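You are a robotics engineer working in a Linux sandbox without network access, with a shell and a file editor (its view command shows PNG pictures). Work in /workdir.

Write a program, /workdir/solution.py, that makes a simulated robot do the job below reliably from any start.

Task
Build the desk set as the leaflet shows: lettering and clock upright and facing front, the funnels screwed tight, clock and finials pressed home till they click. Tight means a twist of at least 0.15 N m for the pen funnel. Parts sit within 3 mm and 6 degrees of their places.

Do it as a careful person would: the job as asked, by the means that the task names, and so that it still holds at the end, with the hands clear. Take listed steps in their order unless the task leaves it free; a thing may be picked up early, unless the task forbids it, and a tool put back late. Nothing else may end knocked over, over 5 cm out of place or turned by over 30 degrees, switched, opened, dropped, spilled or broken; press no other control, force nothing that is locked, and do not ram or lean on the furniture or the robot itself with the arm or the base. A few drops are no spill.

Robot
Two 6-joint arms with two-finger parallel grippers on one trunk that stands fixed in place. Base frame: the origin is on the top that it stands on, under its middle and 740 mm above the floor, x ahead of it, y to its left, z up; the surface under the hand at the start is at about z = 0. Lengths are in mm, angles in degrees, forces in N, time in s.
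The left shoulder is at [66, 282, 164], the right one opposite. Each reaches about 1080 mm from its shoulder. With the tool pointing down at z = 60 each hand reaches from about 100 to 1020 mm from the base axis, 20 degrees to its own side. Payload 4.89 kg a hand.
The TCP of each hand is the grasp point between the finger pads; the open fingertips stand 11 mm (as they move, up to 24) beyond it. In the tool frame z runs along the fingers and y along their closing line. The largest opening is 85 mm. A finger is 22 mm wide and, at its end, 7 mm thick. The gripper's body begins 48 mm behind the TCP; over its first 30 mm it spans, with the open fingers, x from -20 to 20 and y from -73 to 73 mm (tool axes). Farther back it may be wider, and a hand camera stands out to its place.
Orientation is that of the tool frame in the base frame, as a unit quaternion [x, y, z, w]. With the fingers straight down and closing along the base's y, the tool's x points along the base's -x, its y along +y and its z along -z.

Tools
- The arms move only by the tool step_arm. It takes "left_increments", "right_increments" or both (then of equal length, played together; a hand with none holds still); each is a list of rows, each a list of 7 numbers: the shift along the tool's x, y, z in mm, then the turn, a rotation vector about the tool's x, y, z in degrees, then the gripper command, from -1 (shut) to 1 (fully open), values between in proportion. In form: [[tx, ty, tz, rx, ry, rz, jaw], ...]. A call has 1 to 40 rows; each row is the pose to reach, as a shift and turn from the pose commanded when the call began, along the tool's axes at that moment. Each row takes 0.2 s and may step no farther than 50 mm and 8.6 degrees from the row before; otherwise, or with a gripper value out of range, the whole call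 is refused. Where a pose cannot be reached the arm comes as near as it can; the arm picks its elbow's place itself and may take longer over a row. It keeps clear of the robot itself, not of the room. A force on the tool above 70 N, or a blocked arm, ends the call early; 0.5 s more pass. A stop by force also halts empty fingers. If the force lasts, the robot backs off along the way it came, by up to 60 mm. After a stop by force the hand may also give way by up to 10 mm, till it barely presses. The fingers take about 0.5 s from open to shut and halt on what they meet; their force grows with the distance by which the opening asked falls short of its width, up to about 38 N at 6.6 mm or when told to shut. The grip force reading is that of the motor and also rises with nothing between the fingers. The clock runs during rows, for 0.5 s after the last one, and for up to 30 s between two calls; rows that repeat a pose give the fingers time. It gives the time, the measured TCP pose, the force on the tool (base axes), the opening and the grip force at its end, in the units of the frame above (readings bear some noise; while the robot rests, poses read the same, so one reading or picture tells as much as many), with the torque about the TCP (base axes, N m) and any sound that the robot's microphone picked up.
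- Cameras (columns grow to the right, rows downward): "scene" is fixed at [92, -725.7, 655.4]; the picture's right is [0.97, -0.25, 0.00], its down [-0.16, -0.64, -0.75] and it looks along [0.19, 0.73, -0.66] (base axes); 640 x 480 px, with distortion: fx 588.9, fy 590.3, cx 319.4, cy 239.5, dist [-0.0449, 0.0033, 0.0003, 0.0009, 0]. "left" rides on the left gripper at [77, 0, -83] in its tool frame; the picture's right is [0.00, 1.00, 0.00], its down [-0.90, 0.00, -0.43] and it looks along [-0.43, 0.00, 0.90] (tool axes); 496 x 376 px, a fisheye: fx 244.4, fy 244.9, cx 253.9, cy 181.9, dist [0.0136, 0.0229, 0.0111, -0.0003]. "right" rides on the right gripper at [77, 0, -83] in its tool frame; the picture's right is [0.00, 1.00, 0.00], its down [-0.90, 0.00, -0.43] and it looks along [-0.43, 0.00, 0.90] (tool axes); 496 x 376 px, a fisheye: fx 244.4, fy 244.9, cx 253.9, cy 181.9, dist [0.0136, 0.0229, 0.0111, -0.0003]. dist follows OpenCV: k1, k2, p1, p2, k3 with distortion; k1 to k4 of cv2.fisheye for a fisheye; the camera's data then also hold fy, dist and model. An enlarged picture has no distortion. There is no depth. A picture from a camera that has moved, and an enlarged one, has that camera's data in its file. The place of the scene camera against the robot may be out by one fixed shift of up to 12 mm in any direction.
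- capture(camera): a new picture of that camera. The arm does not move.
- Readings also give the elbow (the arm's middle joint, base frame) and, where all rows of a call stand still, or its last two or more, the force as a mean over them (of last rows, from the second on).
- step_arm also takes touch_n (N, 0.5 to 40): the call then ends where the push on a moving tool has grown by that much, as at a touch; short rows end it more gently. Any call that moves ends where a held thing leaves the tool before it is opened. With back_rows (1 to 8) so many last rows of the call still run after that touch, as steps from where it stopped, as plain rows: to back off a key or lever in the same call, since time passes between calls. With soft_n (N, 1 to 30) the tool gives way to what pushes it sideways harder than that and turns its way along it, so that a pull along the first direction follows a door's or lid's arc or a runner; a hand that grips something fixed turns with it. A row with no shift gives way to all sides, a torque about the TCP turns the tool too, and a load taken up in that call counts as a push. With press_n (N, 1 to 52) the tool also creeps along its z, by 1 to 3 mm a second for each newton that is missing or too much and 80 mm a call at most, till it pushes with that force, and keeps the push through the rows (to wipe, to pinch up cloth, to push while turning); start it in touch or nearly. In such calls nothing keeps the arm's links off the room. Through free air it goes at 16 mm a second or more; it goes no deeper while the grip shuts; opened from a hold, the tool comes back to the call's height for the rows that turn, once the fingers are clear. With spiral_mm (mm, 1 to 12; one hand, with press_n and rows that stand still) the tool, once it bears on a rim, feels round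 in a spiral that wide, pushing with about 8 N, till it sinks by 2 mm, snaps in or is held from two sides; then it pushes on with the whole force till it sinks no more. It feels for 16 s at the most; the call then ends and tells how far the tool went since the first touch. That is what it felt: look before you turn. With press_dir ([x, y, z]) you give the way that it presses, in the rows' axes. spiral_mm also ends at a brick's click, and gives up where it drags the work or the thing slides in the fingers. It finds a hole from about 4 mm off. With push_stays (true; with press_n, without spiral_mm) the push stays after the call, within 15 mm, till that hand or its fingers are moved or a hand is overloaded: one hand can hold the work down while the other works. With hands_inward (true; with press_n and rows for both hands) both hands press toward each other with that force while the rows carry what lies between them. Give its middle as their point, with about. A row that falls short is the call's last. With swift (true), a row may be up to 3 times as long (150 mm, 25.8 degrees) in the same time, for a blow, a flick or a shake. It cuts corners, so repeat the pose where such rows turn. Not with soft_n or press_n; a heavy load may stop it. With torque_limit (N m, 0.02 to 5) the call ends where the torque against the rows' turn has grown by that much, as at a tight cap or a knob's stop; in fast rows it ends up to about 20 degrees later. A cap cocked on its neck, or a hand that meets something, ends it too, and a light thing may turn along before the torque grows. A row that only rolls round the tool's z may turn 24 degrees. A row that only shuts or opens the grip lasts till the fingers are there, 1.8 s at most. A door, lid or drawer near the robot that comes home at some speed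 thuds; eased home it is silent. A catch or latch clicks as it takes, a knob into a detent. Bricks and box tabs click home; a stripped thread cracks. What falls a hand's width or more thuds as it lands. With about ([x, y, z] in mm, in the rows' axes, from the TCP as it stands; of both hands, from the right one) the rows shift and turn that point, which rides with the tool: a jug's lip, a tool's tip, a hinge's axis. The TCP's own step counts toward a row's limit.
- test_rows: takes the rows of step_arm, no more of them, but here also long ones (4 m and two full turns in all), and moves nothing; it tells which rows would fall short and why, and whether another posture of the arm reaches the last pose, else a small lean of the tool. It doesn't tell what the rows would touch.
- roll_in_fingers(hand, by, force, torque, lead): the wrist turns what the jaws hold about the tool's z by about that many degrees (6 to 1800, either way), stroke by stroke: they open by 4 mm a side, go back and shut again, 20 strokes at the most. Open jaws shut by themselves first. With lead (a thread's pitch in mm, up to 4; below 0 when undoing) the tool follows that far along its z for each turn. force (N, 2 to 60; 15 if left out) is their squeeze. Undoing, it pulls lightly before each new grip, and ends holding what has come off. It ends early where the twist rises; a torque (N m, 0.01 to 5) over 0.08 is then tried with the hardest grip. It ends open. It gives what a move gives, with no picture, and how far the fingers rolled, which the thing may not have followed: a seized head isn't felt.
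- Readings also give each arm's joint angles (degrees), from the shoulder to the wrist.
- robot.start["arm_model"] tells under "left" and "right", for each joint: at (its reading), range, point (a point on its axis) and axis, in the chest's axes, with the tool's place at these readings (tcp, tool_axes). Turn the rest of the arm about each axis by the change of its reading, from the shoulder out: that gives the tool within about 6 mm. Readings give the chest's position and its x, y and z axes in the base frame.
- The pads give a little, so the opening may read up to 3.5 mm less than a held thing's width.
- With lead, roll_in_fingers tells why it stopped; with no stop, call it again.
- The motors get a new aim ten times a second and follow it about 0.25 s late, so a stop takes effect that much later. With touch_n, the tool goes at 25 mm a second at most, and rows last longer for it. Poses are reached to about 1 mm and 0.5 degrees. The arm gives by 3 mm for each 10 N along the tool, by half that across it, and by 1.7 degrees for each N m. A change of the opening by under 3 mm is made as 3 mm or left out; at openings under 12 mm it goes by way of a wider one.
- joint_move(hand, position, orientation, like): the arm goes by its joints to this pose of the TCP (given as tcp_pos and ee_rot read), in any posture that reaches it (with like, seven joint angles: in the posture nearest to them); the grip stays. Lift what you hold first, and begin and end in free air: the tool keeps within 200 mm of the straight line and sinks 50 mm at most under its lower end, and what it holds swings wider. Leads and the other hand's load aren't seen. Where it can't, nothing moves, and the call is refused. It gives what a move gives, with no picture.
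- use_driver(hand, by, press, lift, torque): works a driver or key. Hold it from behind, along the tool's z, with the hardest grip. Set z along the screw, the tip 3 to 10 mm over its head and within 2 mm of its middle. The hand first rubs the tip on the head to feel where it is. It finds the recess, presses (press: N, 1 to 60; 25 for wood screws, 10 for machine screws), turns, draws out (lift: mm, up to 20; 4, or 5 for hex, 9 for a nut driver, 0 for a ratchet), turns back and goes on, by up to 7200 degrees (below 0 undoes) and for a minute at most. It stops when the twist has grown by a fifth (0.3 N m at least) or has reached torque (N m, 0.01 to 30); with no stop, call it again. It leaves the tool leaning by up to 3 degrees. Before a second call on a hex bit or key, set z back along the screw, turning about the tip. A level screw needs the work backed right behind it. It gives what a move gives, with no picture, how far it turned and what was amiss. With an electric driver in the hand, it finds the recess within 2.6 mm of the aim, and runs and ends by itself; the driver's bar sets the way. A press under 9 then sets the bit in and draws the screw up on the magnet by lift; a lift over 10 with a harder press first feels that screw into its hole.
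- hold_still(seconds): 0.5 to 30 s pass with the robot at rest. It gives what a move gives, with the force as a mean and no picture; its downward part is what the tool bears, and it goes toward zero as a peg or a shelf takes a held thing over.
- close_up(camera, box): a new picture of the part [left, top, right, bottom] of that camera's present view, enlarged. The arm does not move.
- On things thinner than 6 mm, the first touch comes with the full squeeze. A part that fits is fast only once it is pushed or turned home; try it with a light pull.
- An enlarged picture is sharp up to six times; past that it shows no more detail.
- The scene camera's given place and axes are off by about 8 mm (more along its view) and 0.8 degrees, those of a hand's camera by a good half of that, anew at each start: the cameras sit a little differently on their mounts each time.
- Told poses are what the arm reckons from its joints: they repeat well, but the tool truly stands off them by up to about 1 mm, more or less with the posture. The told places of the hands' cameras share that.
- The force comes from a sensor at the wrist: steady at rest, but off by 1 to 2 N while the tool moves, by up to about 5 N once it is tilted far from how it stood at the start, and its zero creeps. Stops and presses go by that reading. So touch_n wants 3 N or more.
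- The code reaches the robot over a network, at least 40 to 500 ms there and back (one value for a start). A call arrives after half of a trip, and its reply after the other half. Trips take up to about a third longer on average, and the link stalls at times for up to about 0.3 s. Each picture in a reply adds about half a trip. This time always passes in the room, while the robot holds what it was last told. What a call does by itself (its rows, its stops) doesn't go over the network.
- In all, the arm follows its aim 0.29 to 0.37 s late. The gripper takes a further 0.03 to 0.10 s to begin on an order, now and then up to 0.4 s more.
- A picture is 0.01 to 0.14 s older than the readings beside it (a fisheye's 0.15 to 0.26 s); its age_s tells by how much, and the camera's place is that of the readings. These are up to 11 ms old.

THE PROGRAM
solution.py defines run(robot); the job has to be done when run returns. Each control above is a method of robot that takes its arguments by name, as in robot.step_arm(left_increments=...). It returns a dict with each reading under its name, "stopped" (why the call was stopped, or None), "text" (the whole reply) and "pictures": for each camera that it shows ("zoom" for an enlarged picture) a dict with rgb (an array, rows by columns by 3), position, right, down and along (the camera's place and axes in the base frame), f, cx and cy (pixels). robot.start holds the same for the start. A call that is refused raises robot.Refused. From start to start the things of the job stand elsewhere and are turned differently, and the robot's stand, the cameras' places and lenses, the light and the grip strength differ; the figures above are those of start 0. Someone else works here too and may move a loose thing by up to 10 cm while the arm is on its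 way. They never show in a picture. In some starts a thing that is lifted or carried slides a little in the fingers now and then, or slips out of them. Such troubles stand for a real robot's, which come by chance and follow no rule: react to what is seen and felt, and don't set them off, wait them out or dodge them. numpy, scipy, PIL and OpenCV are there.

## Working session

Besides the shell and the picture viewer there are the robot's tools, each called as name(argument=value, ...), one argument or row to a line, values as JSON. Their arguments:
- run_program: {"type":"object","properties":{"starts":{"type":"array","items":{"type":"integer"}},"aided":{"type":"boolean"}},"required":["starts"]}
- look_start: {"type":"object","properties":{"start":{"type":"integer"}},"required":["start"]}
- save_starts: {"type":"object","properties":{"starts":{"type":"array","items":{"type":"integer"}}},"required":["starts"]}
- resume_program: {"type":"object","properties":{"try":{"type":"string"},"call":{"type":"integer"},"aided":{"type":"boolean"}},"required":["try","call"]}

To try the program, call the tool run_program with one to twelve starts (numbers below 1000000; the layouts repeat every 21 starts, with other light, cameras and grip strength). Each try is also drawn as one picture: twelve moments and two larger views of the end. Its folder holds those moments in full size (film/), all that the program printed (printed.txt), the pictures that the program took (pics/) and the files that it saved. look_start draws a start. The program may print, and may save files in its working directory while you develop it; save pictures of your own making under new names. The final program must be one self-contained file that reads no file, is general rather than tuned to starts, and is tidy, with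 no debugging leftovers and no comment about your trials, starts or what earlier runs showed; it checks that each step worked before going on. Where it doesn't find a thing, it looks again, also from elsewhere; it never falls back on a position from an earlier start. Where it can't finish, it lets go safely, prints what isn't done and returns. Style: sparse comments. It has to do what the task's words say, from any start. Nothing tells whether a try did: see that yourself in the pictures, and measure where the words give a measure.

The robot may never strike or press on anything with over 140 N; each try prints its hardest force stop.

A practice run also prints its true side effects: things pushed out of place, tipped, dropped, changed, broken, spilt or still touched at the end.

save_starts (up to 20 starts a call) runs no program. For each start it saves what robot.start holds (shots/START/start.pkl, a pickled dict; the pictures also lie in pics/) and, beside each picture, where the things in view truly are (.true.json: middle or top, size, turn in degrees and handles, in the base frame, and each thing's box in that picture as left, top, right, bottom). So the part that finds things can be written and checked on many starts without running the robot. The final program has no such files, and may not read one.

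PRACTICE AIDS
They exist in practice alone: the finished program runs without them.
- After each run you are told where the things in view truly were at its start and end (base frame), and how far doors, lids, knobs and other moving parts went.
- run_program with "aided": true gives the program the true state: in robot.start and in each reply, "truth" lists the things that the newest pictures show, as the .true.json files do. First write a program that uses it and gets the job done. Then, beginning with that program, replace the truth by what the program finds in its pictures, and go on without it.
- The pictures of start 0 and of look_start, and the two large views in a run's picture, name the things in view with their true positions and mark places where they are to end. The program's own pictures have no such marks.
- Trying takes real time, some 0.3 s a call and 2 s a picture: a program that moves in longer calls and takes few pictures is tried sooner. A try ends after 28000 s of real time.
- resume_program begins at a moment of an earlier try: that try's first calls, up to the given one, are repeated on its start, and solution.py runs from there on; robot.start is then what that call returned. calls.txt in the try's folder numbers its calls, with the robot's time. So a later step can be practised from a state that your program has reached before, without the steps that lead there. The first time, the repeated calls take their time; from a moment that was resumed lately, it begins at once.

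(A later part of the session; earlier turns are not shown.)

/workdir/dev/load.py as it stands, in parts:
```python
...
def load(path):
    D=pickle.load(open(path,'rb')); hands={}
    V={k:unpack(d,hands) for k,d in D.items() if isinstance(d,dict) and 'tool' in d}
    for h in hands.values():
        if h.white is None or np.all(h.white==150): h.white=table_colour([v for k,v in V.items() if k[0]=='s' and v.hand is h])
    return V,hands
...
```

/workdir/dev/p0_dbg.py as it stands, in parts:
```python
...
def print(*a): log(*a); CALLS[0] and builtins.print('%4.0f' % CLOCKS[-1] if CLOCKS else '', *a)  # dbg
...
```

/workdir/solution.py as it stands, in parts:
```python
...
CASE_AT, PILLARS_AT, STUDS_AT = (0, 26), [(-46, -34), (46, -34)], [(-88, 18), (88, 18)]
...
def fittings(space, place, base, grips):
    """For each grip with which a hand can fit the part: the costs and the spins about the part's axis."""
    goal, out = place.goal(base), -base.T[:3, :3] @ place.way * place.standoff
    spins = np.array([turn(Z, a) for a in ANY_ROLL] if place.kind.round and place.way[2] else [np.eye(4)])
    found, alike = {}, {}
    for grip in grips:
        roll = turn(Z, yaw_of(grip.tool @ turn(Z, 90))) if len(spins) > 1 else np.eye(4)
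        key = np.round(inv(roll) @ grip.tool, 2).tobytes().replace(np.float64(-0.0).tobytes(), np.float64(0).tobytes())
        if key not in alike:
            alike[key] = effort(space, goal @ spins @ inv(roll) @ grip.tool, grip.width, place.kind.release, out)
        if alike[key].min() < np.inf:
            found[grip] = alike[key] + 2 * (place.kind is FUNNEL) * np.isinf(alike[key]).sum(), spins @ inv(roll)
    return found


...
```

```bash
cd /workdir && cat runs/067_start123/printed.txt; awk 'NR>=130 && NR<=260' runs/067_start123/calls.txt | cut -c1-170
```

```text
Trying again: the clock has moved.
Trying again: the other hand does not get behind the clock case.
Trying again: the other hand does not get behind the clock case.
Trying again: the right hand was stopped on its way: right hand out of reach, approached as far as the arm can.
Trying again: the right hand was stopped on its way: right hand out of reach, approached as far as the arm can.
Trying again: the right hand was stopped on its way: right hand out of reach, approached as far as the arm can.
Trying again: the right hand was stopped on its way: right hand out of reach, approached as far as the arm can.
Trying again: the right hand was stopped on its way: right hand out of reach, approached as far as the arm can.
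Trying again: the right hand was stopped on its way: right hand out of reach, approached as far as the arm can.
The desk set is built.
130 290.9 s close_up
131 291.1 s close_up
132 291.4 s close_up
133 294.1 s step_arm
134 294.2 s close_up
135 294.5 s close_up
136 294.8 s close_up
137 297.2 s step_arm
138 297.4 s close_up
139 297.7 s close_up
140 297.9 s close_up
141 304.6 s step_arm
142 306.1 s step_arm
143 306.3 s close_up
144 340.0 s step_arm
145 341.9 s step_arm
146 342.1 s close_up
147 344.0 s step_arm
148 344.1 s close_up
149 359.3 s step_arm
150 359.5 s close_up
151 360.0 s test_rows
152 361.6 s step_arm
153 363.9 s step_arm
154 365.5 s step_arm
155 368.1 s step_arm
156 371.2 s step_arm
157 371.4 s close_up
158 374.0 s step_arm
159 376.0 s step_arm
160 377.6 s step_arm
161 379.3 s step_arm
162 390.0 s step_arm
163 394.7 s step_arm
164 394.9 s close_up
165 396.8 s step_arm
166 397.0 s close_up
167 408.7 s step_arm
168 408.9 s close_up
169 409.4 s test_rows
170 411.0 s step_arm
171 413.1 s step_arm
172 414.7 s step_arm
173 417.2 s step_arm
174 421.0 s step_arm
175 424.7 s step_arm
176 426.2 s step_arm
177 426.4 s close_up
178 426.6 s close_up
179 431.0 s step_arm
180 431.2 s close_up
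181 432.4 s test_rows
182 438.5 s step_arm
183 439.6 s step_arm
184 440.7 s step_arm
185 441.8 s step_arm
186 448.1 s step_arm
187 449.2 s step_arm
188 450.3 s step_arm
189 454.9 s step_arm
190 455.9 s step_arm
191 457.0 s step_arm
192 458.1 s step_arm
193 459.2 s step_arm
194 460.2 s step_arm
195 461.7 s step_arm
196 470.1 s step_arm
197 472.6 s step_arm
198 481.0 s step_arm
199 484.1 s step_arm
200 484.3 s close_up
201 484.6 s close_up
202 489.2 s step_arm
203 489.4 s close_up
204 490.9 s test_rows
205 496.6 s step_arm
206 497.7 s step_arm
207 498.9 s step_arm
208 500.0 s step_arm
209 506.5 s step_arm
210 507.6 s step_arm
211 508.7 s step_arm
212 509.8 s step_arm
213 510.8 s step_arm
214 518.2 s step_arm
215 519.3 s step_arm
216 520.4 s step_arm
217 521.4 s step_arm
218 522.4 s step_arm
219 523.9 s step_arm
220 533.8 s step_arm
221 535.2 s step_arm
222 545.8 s step_arm
223 547.2 s step_arm
224 558.1 s step_arm
225 559.5 s step_arm
226 572.4 s step_arm
227 573.8 s step_arm
228 591.5 s step_arm
229 593.4 s step_arm
230 594.9 s step_arm
231 606.7 s step_arm
232 608.1 s step_arm
233 621.6 s step_arm
234 625.8 s step_arm
235 626.0 s close_up
236 628.7 s step_arm
237 630.6 s step_arm
238 632.2 s step_arm
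239 633.8 s step_arm
240 645.2 s step_arm
241 649.7 s step_arm
242 649.9 s close_up
243 651.8 s step_arm
244 652.0 s close_up
245 663.5 s step_arm
246 663.7 s close_up
247 664.2 s test_rows
248 665.7 s step_arm
249 667.9 s step_arm
250 669.5 s step_arm
251 672.0 s step_arm
252 675.8 s step_arm
253 678.0 s step_arm
254 678.2 s close_up
255 678.5 s close_up
256 682.6 s step_arm
257 682.7 s close_up
258 684.0 s test_rows
259 691.3 s step_arm
260 693.3 s step_arm
```

```bash
cd /workdir && ls runs/067_start20/pics | tail -12; ls runs/067_start20/pics | wc -l; cat runs/067_start20/pics/$(ls runs/067_start20/pics | grep json | tail -1) | head -c 900; echo; sed -n 260,640p dev/p7_work.py
```

```text
582_zoom.json
582_zoom.png
585_zoom.json
585_zoom.png
587_zoom.json
587_zoom.png
589_zoom.json
589_zoom.png
591_zoom.json
591_zoom.png
593_zoom.json
593_zoom.png
324
{"position": [296.5, 29.0, 259.0], "right": [-0.2535, -0.9673, 0.0038], "down": [-0.8727, 0.2304, 0.4305], "along": [-0.4173, 0.1057, -0.9025], "f": 1156.4, "cx": 257.2, "cy": 249.9, "age_s": 0.204}
        raise (Lost if kind is SIGN else Trouble)(f'the {kind.name} did not come with the fingers')
    hand.held, thing.holder = Load(thing, pose, grip.width, grip.point), hand
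    thing.sunk, thing.seat = -50.0, None


def squared(pose, grip):
    """The part's pose in the hand once the pads have centred it and turned it parallel to them."""
    error = untwist(pose @ grip.tool)
    return twist(error * [1, 0, 1, 0, 1, 0]) @ inv(grip.tool)


def check_load(hand, view):
    """Corrects the pose of the held part. Only if that fits clearly better is it taken to have slid down or swung."""
    load, kind = hand.held, hand.held.thing.kind
    thing, across, before = load.thing, view.tool[:3, 1], view.tool @ load.pose
    pads = frame(apply(before, load.point))
    downs = [unit(v - across * (v @ across)) for v in (-Z, view.tool[:3, :3] @ load.down)]

    def found(handicap, spread, down=view.tool[:3, 2], slide=0, swing=0, reaches=FINE):
        thing.T = moved(pads @ turn(across, swing) @ inv(pads) @ before, slide * down)
        axes = np.c_[np.cross(across, down), across, down]
        thing.T, share = fit(thing, [view], spread, (), reaches, axes)
        if kind is CLOCK and identify(thing, [view], ()):
            thing.T, share = fit(thing, [view], (0.2, 0.2, 0.2, 0.2, 0.2, 8), (), FINE, thing.T[:3, :3])
        way = axes.T @ (apply(thing.T, load.point) - pads[:3, 3]) / spread[:3]
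        return share - handicap - 0.005 * (way[0] ** 2 + (way[2] ** 2 if way[2] < 0 or not slide else 0)), thing.T

    fits = [found(0, (0.4, 0.2, 0.3, 0.1, 0.1, 0.1))]
    for down in downs[:1 + (angle_between(*downs) > 15)]:
        starts = (2, 0), (1, 6), (1, -6), (6, 0), (11, 0), (17, 0), (24, 0)
        fits += [found(0.1, (0.4 + slide / 8, 0.2, 3, 0.5, 3, 0.5), down, slide, swing) for slide, swing in starts]
    if max(share for share, _ in fits) < 0.55:
        swings = 0, 20, -20, 45, -45, 90, -90, 125, -125
        fits += [found(0.15 + abs(a) / 1000, (3, 0.6, 9, 1.5, 9, 1.5), downs[0], 0, a, WIDE + FINE) for a in swings]
    share, T = max(fits, key=lambda f: f[0])
    log('  load', np.r_[view.tool[:3, :3].T @ (apply(T, load.point) - pads[:3, 3]), rotvec(inv(view.tool) @ T @ inv(load.pose))], 'shares', np.array([fits[0][0], max(f[0] for f in fits[1:]), len(fits)]), hand.width)  # dbg
    load.unsure = share < 0.25 or hand.width < load.width - 4.5
    thing.T = before if load.unsure else T
    load.pose = inv(view.tool) @ thing.T
    if load.unsure or np.linalg.norm(apply(T, kind.points) - apply(before, kind.points), axis=1).max() > 5:
        raise Trouble(f'the {kind.name} slid in the fingers')


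def corner_errors(hand, pose, rays):
    return np.cross(apply(pose, sign_end(pose)) - hand.lens[:3, 3], rays)[:, 1]


def centre_sign(hand, view):
    """Corrects the held sign's pose across its faces."""
    sign = Thing(SIGN, view.tool @ hand.held.pose)
    T, share = fit(sign, [view], (0.004, 0.3, 0.004, 0.001, 0.001, 0.001), (), FINE, view.tool[:3, :3])
    hand.held.pose = inv(view.tool) @ T
    return share


def check_sign(hand, view, hang=0.0):
    """Corrects the held sign's pose by the corners under the camera. How far it hangs can't be seen edge-on."""
    load = hand.held
    before = moved(load.pose, hang * Z)
    foot = frame(apply(before, apply(inv(before), (0, 0, 0)) * X))

    def posed(swing, slide):
        return foot @ turn(Y, swing) @ inv(foot) @ before @ shift(slide)

    for _ in range(2):
        centre_sign(hand, view)
        rays = corner_rays(view, load.pose)
        spread = (9, 9) if np.abs(corner_errors(hand, before, rays)).max() > 0.9 else (0.25, 0.5)
        x = least_squares(lambda x: np.r_[corner_errors(hand, posed(*x), rays) / (0.3, 0.2), x / spread], (0.0, 0.0)).x
        load.pose = moved(posed(*x), Y * (load.pose - before)[1, 3])
    load.unsure = centre_sign(hand, view) < 0.4 or abs(x[0]) > 16
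    log('  sign load', corner_errors(hand, before, rays), 'swing, slide', x, 'share %.2f' % centre_sign(hand, view))  # dbg
    if load.unsure:
        load.pose = before
        raise Trouble('the sign has swung in the fingers')


def lay_down(cell, move, thing):
    hand, pose = move.hand, move.rest @ move.lean
    goal = pose @ inv(hand.held.pose)
    cell.travel(hand, moved(goal, STANDOFF * Z), None, [goal])
    view = snap(hand, np.vstack([extent(thing, 8, hand.T @ hand.held.pose), extent(thing, 0, pose)]))
    if thing.kind is not SIGN:
        check_load(hand, view)
    keep(view, f'{thing.kind.name} lay', [thing])  # dbg
    goal = pose @ inv(hand.held.pose)
    hand.move(moved(goal, 8 * Z), step=10)
    feel(hand, moved(goal, -0.6 * Z), 4.0)
    let_go(hand, move.grip.width + move.grip.spares[-1])
    thing.laid.append(move.rest)
    thing.T = thing.T @ inv(move.lean)
    thing.T = moved(thing.T, Z * (move.rest[2, 3] - thing.T[2, 3]))


def make_room(cell):
    """Where the arms would be in each other's way at the clock, drags the base a little; returns whether it did."""
    busy = any(hand.held for hand in cell.hands) or any(t.seat is cell.base and t.sunk > 0 for t in cell.things)
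    hand, tools = (None, None) if busy or roomy(cell, cell.base.T, 33) else next(drags(cell), (None, None))
    if hand is None:
        return False
    cell.travel(hand, moved(tools[0], 40 * Z), SOCKET_WIDTH, tools[[0, -1]])
    known = cell.base.T
    refit_base(cell, [snap(hand, extent(cell.base, 0))])
    tools = cell.base.T @ inv(known) @ tools
    hand.move(moved(tools[0], 10 * Z), step=10)
    if feel(hand, tools[0]) < 2:
        hand.play([*tools[1:], tools[-2]], touch_n=30)
        log('  dragged', hand.reply['stopped'], hand.read('force'), hand.read('wrist_torque'))  # dbg
    cell.base.T = hand.T @ inv(tools[0]) @ cell.base.T
    hand.move(moved(hand.T, 40 * Z), step=8)
    return True


def refit_base(cell, views):
    """Corrects the base's pose by the last of the views; the earlier ones move with it."""
    scope = 1 if len(views) == 1 else 0.4
    T, share = fit(cell.base, views[-1:], (2 * scope, 2 * scope, 0.4, 0.05, 0.05, 0.7 * scope),
                   cell.things, (5,) + FINE)
    log('  base', untwist(inv(cell.base.T) @ T), 'share %.2f' % share)  # dbg
    T = upright(T[:3, 3], yaw_of(T))
    for view in views[:-1]:
        view.tool = T @ inv(cell.base.T) @ view.tool
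    move_base(cell, T)
    return share


def refit_seat(cell, place, views):
    """Corrects the pose of the base and of the parts that the next one goes into."""
    shares = [refit_base(cell, views)]
    for host in place.hosts:
        host.thing.T = cell.base.T @ host.pose
        host.thing.T, share = fit(host.thing, views, (0.3, 0.3, 0.2, 1, 1, 1), cell.things, FINE)
        log('  host', untwist(inv(cell.base.T @ host.pose) @ host.thing.T), 'share %.2f' % share)  # dbg
        shares.append(share)
    # Close over the polished base, glare may hide most edges.
    if max(shares[len(views) > 1:] or shares) < (0.35 if len(views) == 1 else 0.22):
        raise Lost(f'the seat of the {place.kind.name} is not where it was')


def bring(cell, move, thing, place):
    """Brings the part before its place and measures both; returns the seating tool pose, the way in and the views."""
    hand, way = move.hand, cell.base.T[:3, :3] @ place.way

    def seated():
        return place.goal(cell.base) @ move.spin @ inv(hand.held.pose)

    mouth = place.goal(cell.base)[:3, 3] - place.depth * way
    area = mouth + cuboid(*np.outer((-1, 1), (thing.kind.radius * 0.6 + 14,) * 2 + (12,)))
    area = np.vstack([area] + [extent(host.thing, 3) for host in place.hosts])
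    bottom = apply(hand.held.pose, thing.kind.points)[:, 2].max()
    vantage(cell, hand, mouth, seated(), 5, bottom + 35)
    views = [snap(hand, area)]
    if thing.kind is CLOCK:
        check_load(hand, snap(hand, extent(thing, 8, hand.T @ hand.held.pose)))
    keep(views[-1], f'{thing.kind.name} seat', cell.things)  # dbg
    refit_seat(cell, place, views)
    cell.travel(hand, moved(seated(), -way * place.standoff), None, [seated()])
    views.append(snap(hand, np.vstack([area, extent(thing, 5, hand.T @ hand.held.pose)])))
    (check_sign if thing.kind is SIGN else check_load)(hand, views[-1])
    refit_seat(cell, place, views)
    keep(views[-1], f'{thing.kind.name} near', cell.things)  # dbg
    if not hand.reaches(moved(seated(), 2 * way)):
        raise Trouble(f'the {hand.name} arm can\'t fit the {thing.kind.name} that way')
    return seated(), way, views


def approach(hand, place, goal, way):
    """Brings the part to 2 mm before its mouth; returns the push that the sensor reads there in free air."""
    free = -hand.read('force') @ way
    for gap, options in (6, {'touch_n': 6}), (2, {}):
        why = hand.move(moved(goal, -way * (place.depth + gap)), step=8, **options)
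        tare = -hand.read('force') @ way
        log('  above', untwist(inv(moved(goal, -way * (place.depth + gap))) @ hand.T), 'push %.1f' % (tare - free))  # dbg
        hand.held.unsure = tare > free + 5
        if why or hand.held.unsure:
            raise Trouble(f'the {place.kind.name} was stopped before its seat')
    return tare


def push(hand, way, newtons, rows=8, **options):
    return hand.play([hand.T] * rows, press_n=float(np.clip(newtons, 1, 50)),
                     press_dir=(way @ hand.T[:3, :3]).tolist(), **options)


def slide_in(hand, place, goal, way, catch=0.0):
    """Lets the part slide under a light push that gives way sideways, till it is so near its seat or stuck."""
    tare, before, searched = approach(hand, place, goal, way), np.inf, False
    while (left := short_of(hand, goal, way)) > catch + 1.5:
        if left < before - 1:
            push(hand, way, tare + 9, int(7 + left / 3), soft_n=1)
        elif left > max(place.depth - 4.5, catch + 2) and not searched:
            push(hand, way, tare + 9, spiral_mm=3)
            searched = True
        else:
            break
        before = left
        log('  slid', hand.reply['stopped'], searched, 'short %.2f' % short_of(hand, goal, way), untwist(inv(goal) @ hand.T), 'F', hand.read('force'), hand.sounds)  # dbg
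    if left > catch + max(3, 0.4 * place.depth):
        raise Trouble(f'the {place.kind.name} does not go in')
    return tare


def together(cell, shifts):
    """Shifts both hands at once, slowly; returns whether both got there."""
    n, rows = int(max(map(np.linalg.norm, shifts.values())) / 0.6) + 1, {}
    for hand, v in shifts.items():
        rows.update(hand.rows([moved(hand.T, v * min(k / n, 1)) for k in range(1, n + 3)], hand.asked))
    reply = cell.robot.step_arm(**rows)
    return not any([hand.note(reply) for hand in shifts])


def press_clock(cell, hand, place, goal, way):
    """The other hand backs the case while this one presses the clock till it clicks."""
    helper, known = cell.other(hand), len(hand.refused)

    def backs(pose):
        try:
            return (cell.drive(helper, moved(pose, 3 * way + 30 * Z), 0)
                    and not helper.move(moved(pose, 3 * way), step=6, touch_n=5)
                    and helper.reaches(moved(pose, -3 * way)) and hand.reaches(moved(goal, 5 * way)))
        except Trouble:
            return False

    prop = next((pose for _, pose in props(cell, hand, place.hosts[0].thing, [goal])[0][:12] if backs(pose)), None)
    del hand.refused[known:]
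    try:
        if prop is None:
            raise Trouble('the other hand does not get behind the clock case')
        tare = approach(hand, place, goal, way)
        for _ in range(3):
            hand.play(line(hand.T, moved(hand.T, (short_of(hand, goal, way) - 0.5) * way), 1.0), soft_n=1, touch_n=8)
            log('  entered', 'short %.2f' % short_of(hand, goal, way), -hand.read('force') @ way - tare, (hand.T - goal)[:3, 3], hand.read('force'), way, helper.read('force'))  # dbg
            if short_of(hand, goal, way) < 3 or -hand.read('force') @ way > tare + 6:
                break
        if short_of(hand, goal, way) > 4:
            raise Trouble('the clock does not go in')
        helper.move(moved(prop, -3 * way), step=0.8, touch_n=4)
        strokes = 0
        while CLICK not in hand.sounds and strokes < 12 and -hand.read('force') @ way < tare + 36:
            strokes += 1
            if not together(cell, {hand: 1.5 * way, helper: -1.2 * way}) or short_of(hand, goal, way) > 5:
                break
            log('  squeeze', 'short %.2f' % short_of(hand, goal, way), -hand.read('force') @ way - tare, helper.read('force') @ way, hand.sounds)  # dbg
        for _ in range(strokes):
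            squeeze = min(-hand.read('force') @ way - tare, helper.read('force') @ way)
            if squeeze <= 4.5:
                break
            together(cell, {hand: -0.3 * squeeze * way, helper: 0.3 * squeeze * way})
            log('  eased', 'short %.2f' % short_of(hand, goal, way), -hand.read('force') @ way - tare, helper.read('force') @ way)  # dbg
    finally:
        helper.play([moved(helper.T, 4 * way), moved(helper.T, 5 * way + 15 * Z), moved(helper.T, 5 * way + 45 * Z)])
    if CLICK not in hand.sounds:
        raise Trouble('the clock did not click')


def press_finial(hand, place, goal, way):
    push(hand, way, slide_in(hand, place, goal, way, 1.5) + 22)
    log('  press', hand.reply['stopped'], untwist(inv(goal) @ hand.T), hand.read('force'), hand.sounds)  # dbg


def press_ball(hand, top):
    """A finial that slid in the fingers instead of clicking is pressed on its ball with the shut fingertips."""
    width, goal = hand.asked, frame(top, hand.T[:3, :3]) @ shift(z=-tip(0))
    hand.move(moved(goal, 12 * Z), step=10)
    hand.jaws(0)
    tare = hand.read('force')[2]
    if feel(hand, moved(goal, -2 * Z), 4.0, 1.0, 6) > 1:
        push(hand, -Z, tare + 32)
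        log('  ball', hand.reply['stopped'], untwist(inv(goal) @ hand.T), hand.read('force'), hand.sounds)  # dbg
    hand.move(moved(goal, 12 * Z), step=5)
    hand.jaws(width)
    if CLICK not in hand.sounds:
        raise Trouble('the finial did not click')


def screw_funnel(hand, place, goal, way):
    slide_in(hand, place, goal, way, 5)
    grasp = hand.width

    def roll(by, **options):
        why = hand.note(hand.robot.roll_in_fingers(hand=hand.name, by=by, force=30,
                                                   lead=np.sign(by) * PITCH, **options))
        log('  roll', why, untwist(inv(goal) @ hand.T), hand.width)  # dbg
        return why or ''

    why = next(filter(None, (roll(1800, torque=TIGHT) for _ in range(4))), '')
    if 'twist' not in why or short_of(hand, goal, way) > 3:
        for _ in range(3):
            if roll(-1800) or hand.width < grasp + 2:
                break
        hand.jaws(0)
        raise Trouble('the funnel did not come tight on its seat')


def gauge_sign(cell, hand, place):
    """How much farther than thought the sign hangs out of the fingers, found by setting it down on a pillar's pin."""
    load, level = hand.held, place.goal(cell.base)[:3, :3]
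    under_pads = apply(inv(load.pose), (0, 0, 0)) * X
    goals = [frame(apply(host.thing.T, PILLAR.high * Z), level) @ frame(-under_pads) @ inv(load.pose)
             for host in place.hosts]
    goal = max(goals, key=lambda goal: cell.space(hand, as_it_is=True).slack(goal, 2))
    if hand.move(moved(goal, 22 * Z), step=15):
        raise Trouble('the hand does not get over the pillar')
    hang = feel(hand, moved(goal, -16 * Z), 3.5, 0.8) - 15.5
    hand.move(moved(hand.T, 12 * Z))
    log('  gauge', hang)  # dbg
    if hang < -14.5:
        raise Trouble('the sign does not meet the pin')
    return hang


def slot_sign(cell, hand, place, views):
    """The slots have no lead-in, so the corner under the camera goes in first, then the other, each lined up by eye."""
    load, sign = hand.held, hand.held.thing
    near = int(np.sign(load.pose[0, 0]))
    area = np.vstack([extent(host.thing, 2) for host in place.hosts])

    def mouths(end):
        middle = place.goal(cell.base) @ shift(z=place.depth)
        return middle @ shift(apply(inv(middle) @ place.hosts[end > 0].thing.T, (5, 0, 52))[0] - end * 41)

    def aim(end, lean, reach, height, aside=0.0):
        near_corner = shift(near * reach, aside * (end == near), height) @ turn(Z, end * aside / 1.48 * (end != near))
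        return mouths(end) @ near_corner @ turn(Y, near * lean) @ shift(-near * 42.5) @ inv(load.pose)

    def corner(end):
        return apply(inv(mouths(end)) @ hand.T @ load.pose, (end * 42.5, 0, 0))

    def line_up(end, pose, aside):
        for _ in range(3):
            goal = aim(end, *pose, aside)
            hand.play([moved(goal, 3 * Z), moved(goal, 1.5 * Z), goal])
            view = snap(hand, np.vstack([area, extent(sign, 3, hand.T @ load.pose)]))
            if end == near:
                centre_sign(hand, view)
                log('  upper', corner_errors(hand, load.pose, corner_rays(view, load.pose)))  # dbg
                if abs(corner_errors(hand, load.pose, corner_rays(view, load.pose))[0]) > 1:
                    raise Trouble('the sign slid in the fingers')
            refit_seat(cell, place, views + [view])
            keep(view, 'sign corner', cell.things)  # dbg
            log('  corner', end, aside, corner(end))  # dbg
            if abs(corner(end)[1] - aside) < 0.25 and corner(end)[2] < 4:
                break

    def dips(end):
        depth, hinge = corner(end)[2] + 3.5, hand.T @ load.pose @ shift(near * 42.5)
        goal = moved(hand.T, -depth * Z) if end == near else hinge @ turn(Y, -near * depth / 1.48) @ inv(hinge) @ hand.T
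        why = hand.play(line(hand.T, goal, 0.5, 0.3), touch_n=3)
        log('  dip', why and why[:18], corner(end), hand.read('force'), hand.read('wrist_torque'))  # dbg
        return not why or corner(end)[2] < -1.8

    check_sign(hand, views[-1], gauge_sign(cell, hand, place))
    hand.move(aim(near, 9.5, 41, 14), step=15)
    for end, pose in (near, (9.5, 41, 2)), (-near, (5, 42.9, -5.4)):
        for aside in 0, 0.55, -0.55, 0, 1.1, -1.1, 1.6, -1.6:
            line_up(end, pose, aside)
            if dips(end):
                break
        else:
            raise Trouble('the sign does not find its slots')
        if end == near:
            hand.move(aim(end, 9.5, 41.3, -5.4))
    goal = aim(-near, 0, 42.8, -place.depth)
    hand.move(moved(goal, (place.depth - 11) * Z), step=2, touch_n=4)
    for _ in range(3):
        if not hand.play(line(hand.T, goal, 2.0), soft_n=1, touch_n=5) or short_of(hand, goal, -Z) <= 3:
            break
    log('  down', untwist(inv(goal) @ hand.T), hand.read('force'))  # dbg
    if short_of(hand, goal, -Z) > 12:
        raise Trouble('the sign does not go down')


def straighten_pen(cell, hand, place):
    """A pen stays at any lean in its funnel, so one that leans has its top nudged back by an open finger."""
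    pen, goal, width = place.thing, place.goal(cell.base), 36
    top = frame(apply(goal, PEN.high * Z))
    for _ in range(6):
        pen.T = goal
        view = snap(hand, extent(pen, 6))
        pen.T, share = fit(pen, [view], (0.3, 0.3, 0.3, 4, 4, 0.1), cell.things, WIDE[2:] + FINE)
        axis = pen.T[:3, 2]
```

```bash
cd /workdir && cat > /tmp/front.py <<'E'
import json, glob, numpy as np, cv2
ends={20:(185,-32,75),41:(188,-24,74),118:(259,-31,-83),119:(158,-128,-81),120:(160,32,112),121:(146,172,-178),122:(275,-120,-90),123:(184,-175,8),124:(190,-118,9),126:(214,11,1),127:(274,-20,-90),128:(194,-114,-173)}
tiles=[]
for s,(x,y,a) in ends.items():
    a=np.radians(a); ex=np.array([np.cos(a),np.sin(a),0]); ey=np.array([-np.sin(a),np.cos(a),0]); ez=np.array([0,0,1.])
    o=np.array([x,y,0.])
    files=sorted(glob.glob(f'runs/067_start{s}/pics/*_zoom.json'),key=lambda f:int(f.split('/')[-1].split('_')[0]))
    row=[]
    for c,w,h,k in ((o+6*ey+72*ez,60,60,3.0),(o-35*ey+43*ez,100,60,3.0)):
        best=None
        for f in files[-75:]:
            d=json.load(open(f)); p=np.array(d['position']); R=np.array([d['right'],d['down'],d['along']])
            cs=np.array([c+i*w*.4*ex+j*h*.3*ez for i in(-1,1) for j in(-1,1)])
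            q=(cs-p)@R.T
            if (q[:,2]<20).any(): continue
            uv=q[:,:2]/q[:,2:]*d['f']+(d['cx'],d['cy'])
            if uv.min()<0 or uv.max()>496: continue
            v=p-c; n=np.linalg.norm(v); sc=-(v@ey)/n*min(d['f']/n,3)
            if best is None or sc>best[0]: best=(sc,f,d,p,R)
        if best is None: row.append(np.zeros((int(h*k),int(w*k),3),np.uint8)); continue
        sc,f,d,p,R=best
        U,V=np.meshgrid((np.arange(int(w*k))/k-w/2),(h/2-np.arange(int(h*k))/k))
        q=(c+U[...,None]*ex+V[...,None]*ez-p)@R.T
        im=cv2.remap(cv2.imread(f[:-4]+'png'),(q[...,0]/q[...,2]*d['f']+d['cx']).astype('f4'),(q[...,1]/q[...,2]*d['f']+d['cy']).astype('f4'),cv2.INTER_CUBIC)
        row.append(im)
    t=np.hstack(row); cv2.putText(t,str(s),(4,16),0,0.55,(0,255,255),2); tiles.append(t)
cv2.imwrite('/tmp/front.png',np.vstack([np.hstack(tiles[i:i+3]) for i in range(0,12,3)]))
E
python3 /tmp/front.py
```

```text
(no output)
```

View /tmp/front.png

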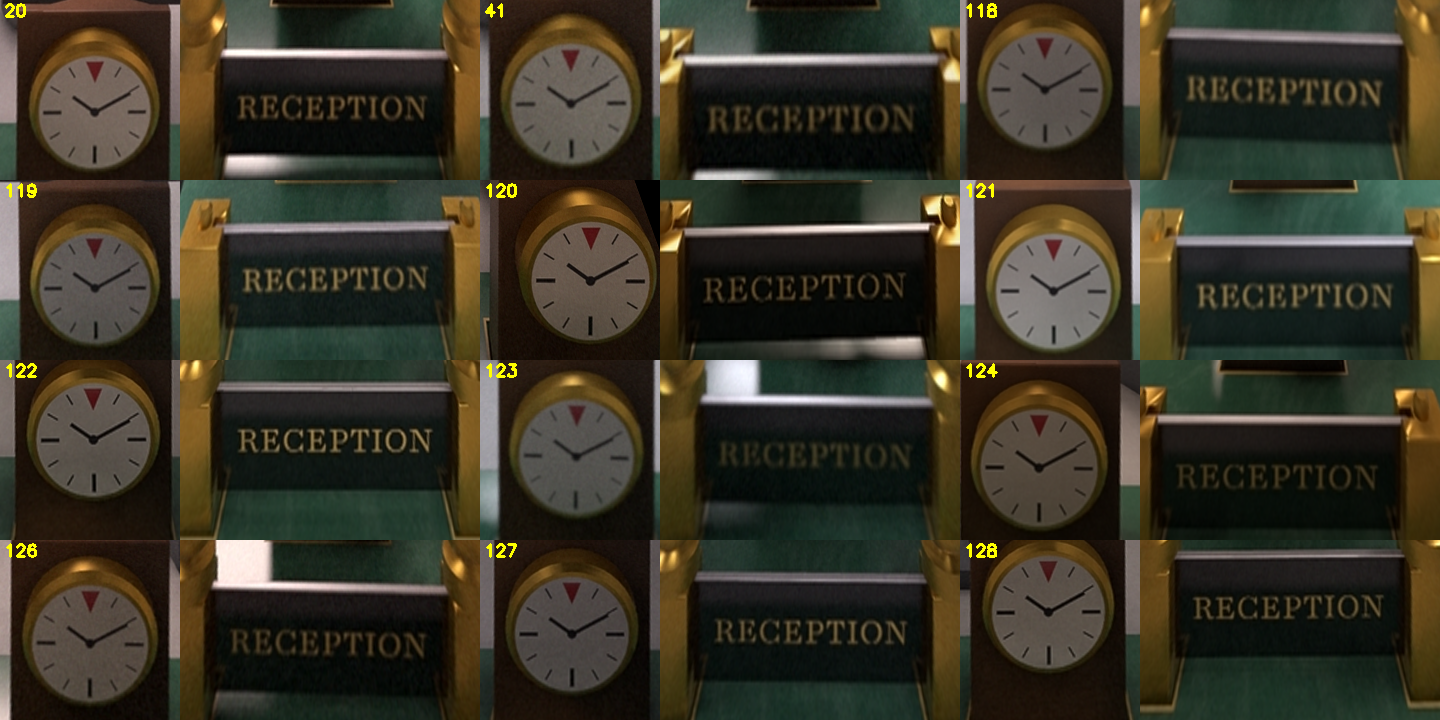

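```bash
cd /workdir && cat > /tmp/meas.py <<'E'
import numpy as np, sys
sys.path.insert(0,'/workdir')
import solution as S
# base x,y,yaw | rosettes | funnels | pens | pillars | finials | sign | case | clock
D={20:[(185,-32,75),[(145,-114),(189,57)],[(145,-113),(189,57)],[(188,57),(144,-112)],[(229,4),(206,-86)],[(206,-86),(229,4)],[(218,-41)],[(159,-26)],[(171,-29)]],
41:[(188,-24,74),[(147,-103),(195,65)],[(146,-103),(194,66)],[(194,65),(146,-104)],[(233,12),(208,-77)],[(208,-77),(233,12)],[(220,-32)],[(163,-16)],[(174,-19)]],
118:[(259,-31,-83),[(267,58),(288,-115)],[(267,59),(287,-116)],[(287,-116),(268,58)],[(231,-80),(220,11)],[(220,11),(231,-80)],[(225,-35)],[(285,-27)],[(273,-29)]],
119:[(158,-128,-81),[(190,-213),(163,-38)],[(190,-212),(162,-38)],[(189,-213),(163,-39)],[(132,-179),(117,-88)],[(117,-88),(132,-179)],[(125,-134)],[(184,-124)],[(172,-126)]],
120:[(160,32,112),[(176,-56),(110,106)],[(176,-56),(110,107)],[(109,106),(175,-57)],[(174,87),(209,2)],[(209,2),(174,87)],[(192,45)],[(136,22)],[(146,26)]],
121:[(146,172,-178),[(234,157),(58,151)],[(234,156),(58,152)],[(59,152),(233,157)],[(99,205),(191,207)],[(191,207),(99,205)],[(145,206)],[(147,146)],[(146,157)]],
122:[(275,-120,-90),[(293,-32),(293,-208)],[(293,-32),(293,-208)],[(293,-208),(294,-34)],[(240,-166),(241,-74)],[(241,-74),(240,-166)],[(240,-120)],[(301,-120)],[(289,-120)]],
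123:[(184,-175,8),[(94,-169),(269,-145)],[(94,-169),(269,-145)],[(269,-145),(94,-170)],[(234,-202),(143,-215)],[(143,-215),(234,-202)],[(188,-209)],[(180,-149)],[(182,-161)]],
124:[(190,-118,9),[(101,-114),(274,-87)],[(100,-114),(274,-87)],[(274,-89),(100,-114)],[(150,-159),(240,-145)],[(150,-159),(240,-145)],[(195,-152)],[(185,-92)],[(187,-104)]],
126:[(214,11,1),[(126,28),(303,31)],[(302,30),(126,29)],[(303,29),(127,28)],[(261,-22),(168,-23)],[(168,-23),(261,-22)],[(214,-22)],[(214,37)],[(214,25)]],
127:[(274,-20,-90),[(292,67),(293,-108)],[(292,68),(292,-108)],[(293,-109),(292,68)],[(240,-66),(240,26)],[(240,26),(240,-66)],[(241,-21)],[(301,-21)],[(289,-21)]],
128:[(194,-114,-173),[(284,-120),(110,-142)],[(284,-120),(109,-143)],[(108,-142),(285,-121)],[(144,-86),(236,-74)],[(144,-86),(236,-74)],[(190,-80)],[(198,-140)],[(196,-128)]]}
noms=[S.STUDS_AT]*3+[S.PILLARS_AT]*2+[[(0,S.PILLARS_AT[0][1])],[S.CASE_AT],[(0,14.5)]]
for s,((x,y,a),*g) in D.items():
    a=np.radians(a);R=np.array([[np.cos(a),np.sin(a)],[-np.sin(a),np.cos(a)]])
    print(s,[round(max(min(np.linalg.norm(R@(np.array(p)-(x,y))-n) for n in np.array(N,float)) for p in P),1) for P,N in zip(g,noms)])
E
python3 /tmp/meas.py | sed 's/np.float64//g'; cmp solution.py runs/067_start128/solution.py && echo same; grep -n "^import\|^from" solution.py; grep -n "#" solution.py | grep -v -- "-----"
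```

```text
20 [(1.7), (1.5), (2.5), (0.8), (0.8), (0.3), (1.1), (0.8)]
41 [(0.8), (1.1), (1.1), (1.2), (1.2), (1.5), (0.8), (1.0)]
118 [(1.2), (1.0), (1.9), (0.8), (0.8), (0.3), (0.9), (0.5)]
119 [(1.0), (0.5), (1.2), (0.5), (0.5), (0.9), (0.3), (0.4)]
120 [(0.9), (0.4), (1.6), (0.5), (0.5), (0.5), (0.3), (0.8)]
121 [(0.7), (1.3), (1.6), (0.6), (0.6), (0.2), (0.1), (0.7)]
122 [(0.0), (0.0), (2.2), (1.0), (1.0), (1.0), (0.0), (0.5)]
123 [(0.5), (0.5), (0.7), (0.4), (0.4), (0.8), (0.5), (0.4)]
124 [(0.7), (0.6), (2.5), (1.0), (1.0), (0.5), (1.0), (0.8)]
126 [(1.4), (1.6), (2.0), (1.0), (1.0), (1.2), (0.5), (0.6)]
127 [(1.0), (0.0), (1.4), (0.0), (0.0), (1.4), (1.4), (1.1)]
128 [(1.3), (1.2), (1.5), (0.8), (0.8), (0.3), (0.9), (0.5)]
same
2:import itertools
3:import re
4:from collections import Counter
5:from copy import copy
7:import cv2
8:import numpy as np
9:from scipy.ndimage import gaussian_filter1d, minimum_filter1d
10:from scipy.optimize import least_squares
11:from scipy.spatial.transform import Rotation
151:# Against the room the forearm counts as thicker, most of all at its square end.
435:# A part's origin is the middle of its foot, z is up and -y is its front. The clock's z points out of its dial.
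1978:    # The edges of the lying sign are so low that the fingertips have to brush the ground.
2119:    # Close over the polished base, glare may hide most edges.
2354:        # Short of going a little past the middle, the pen falls back.
```

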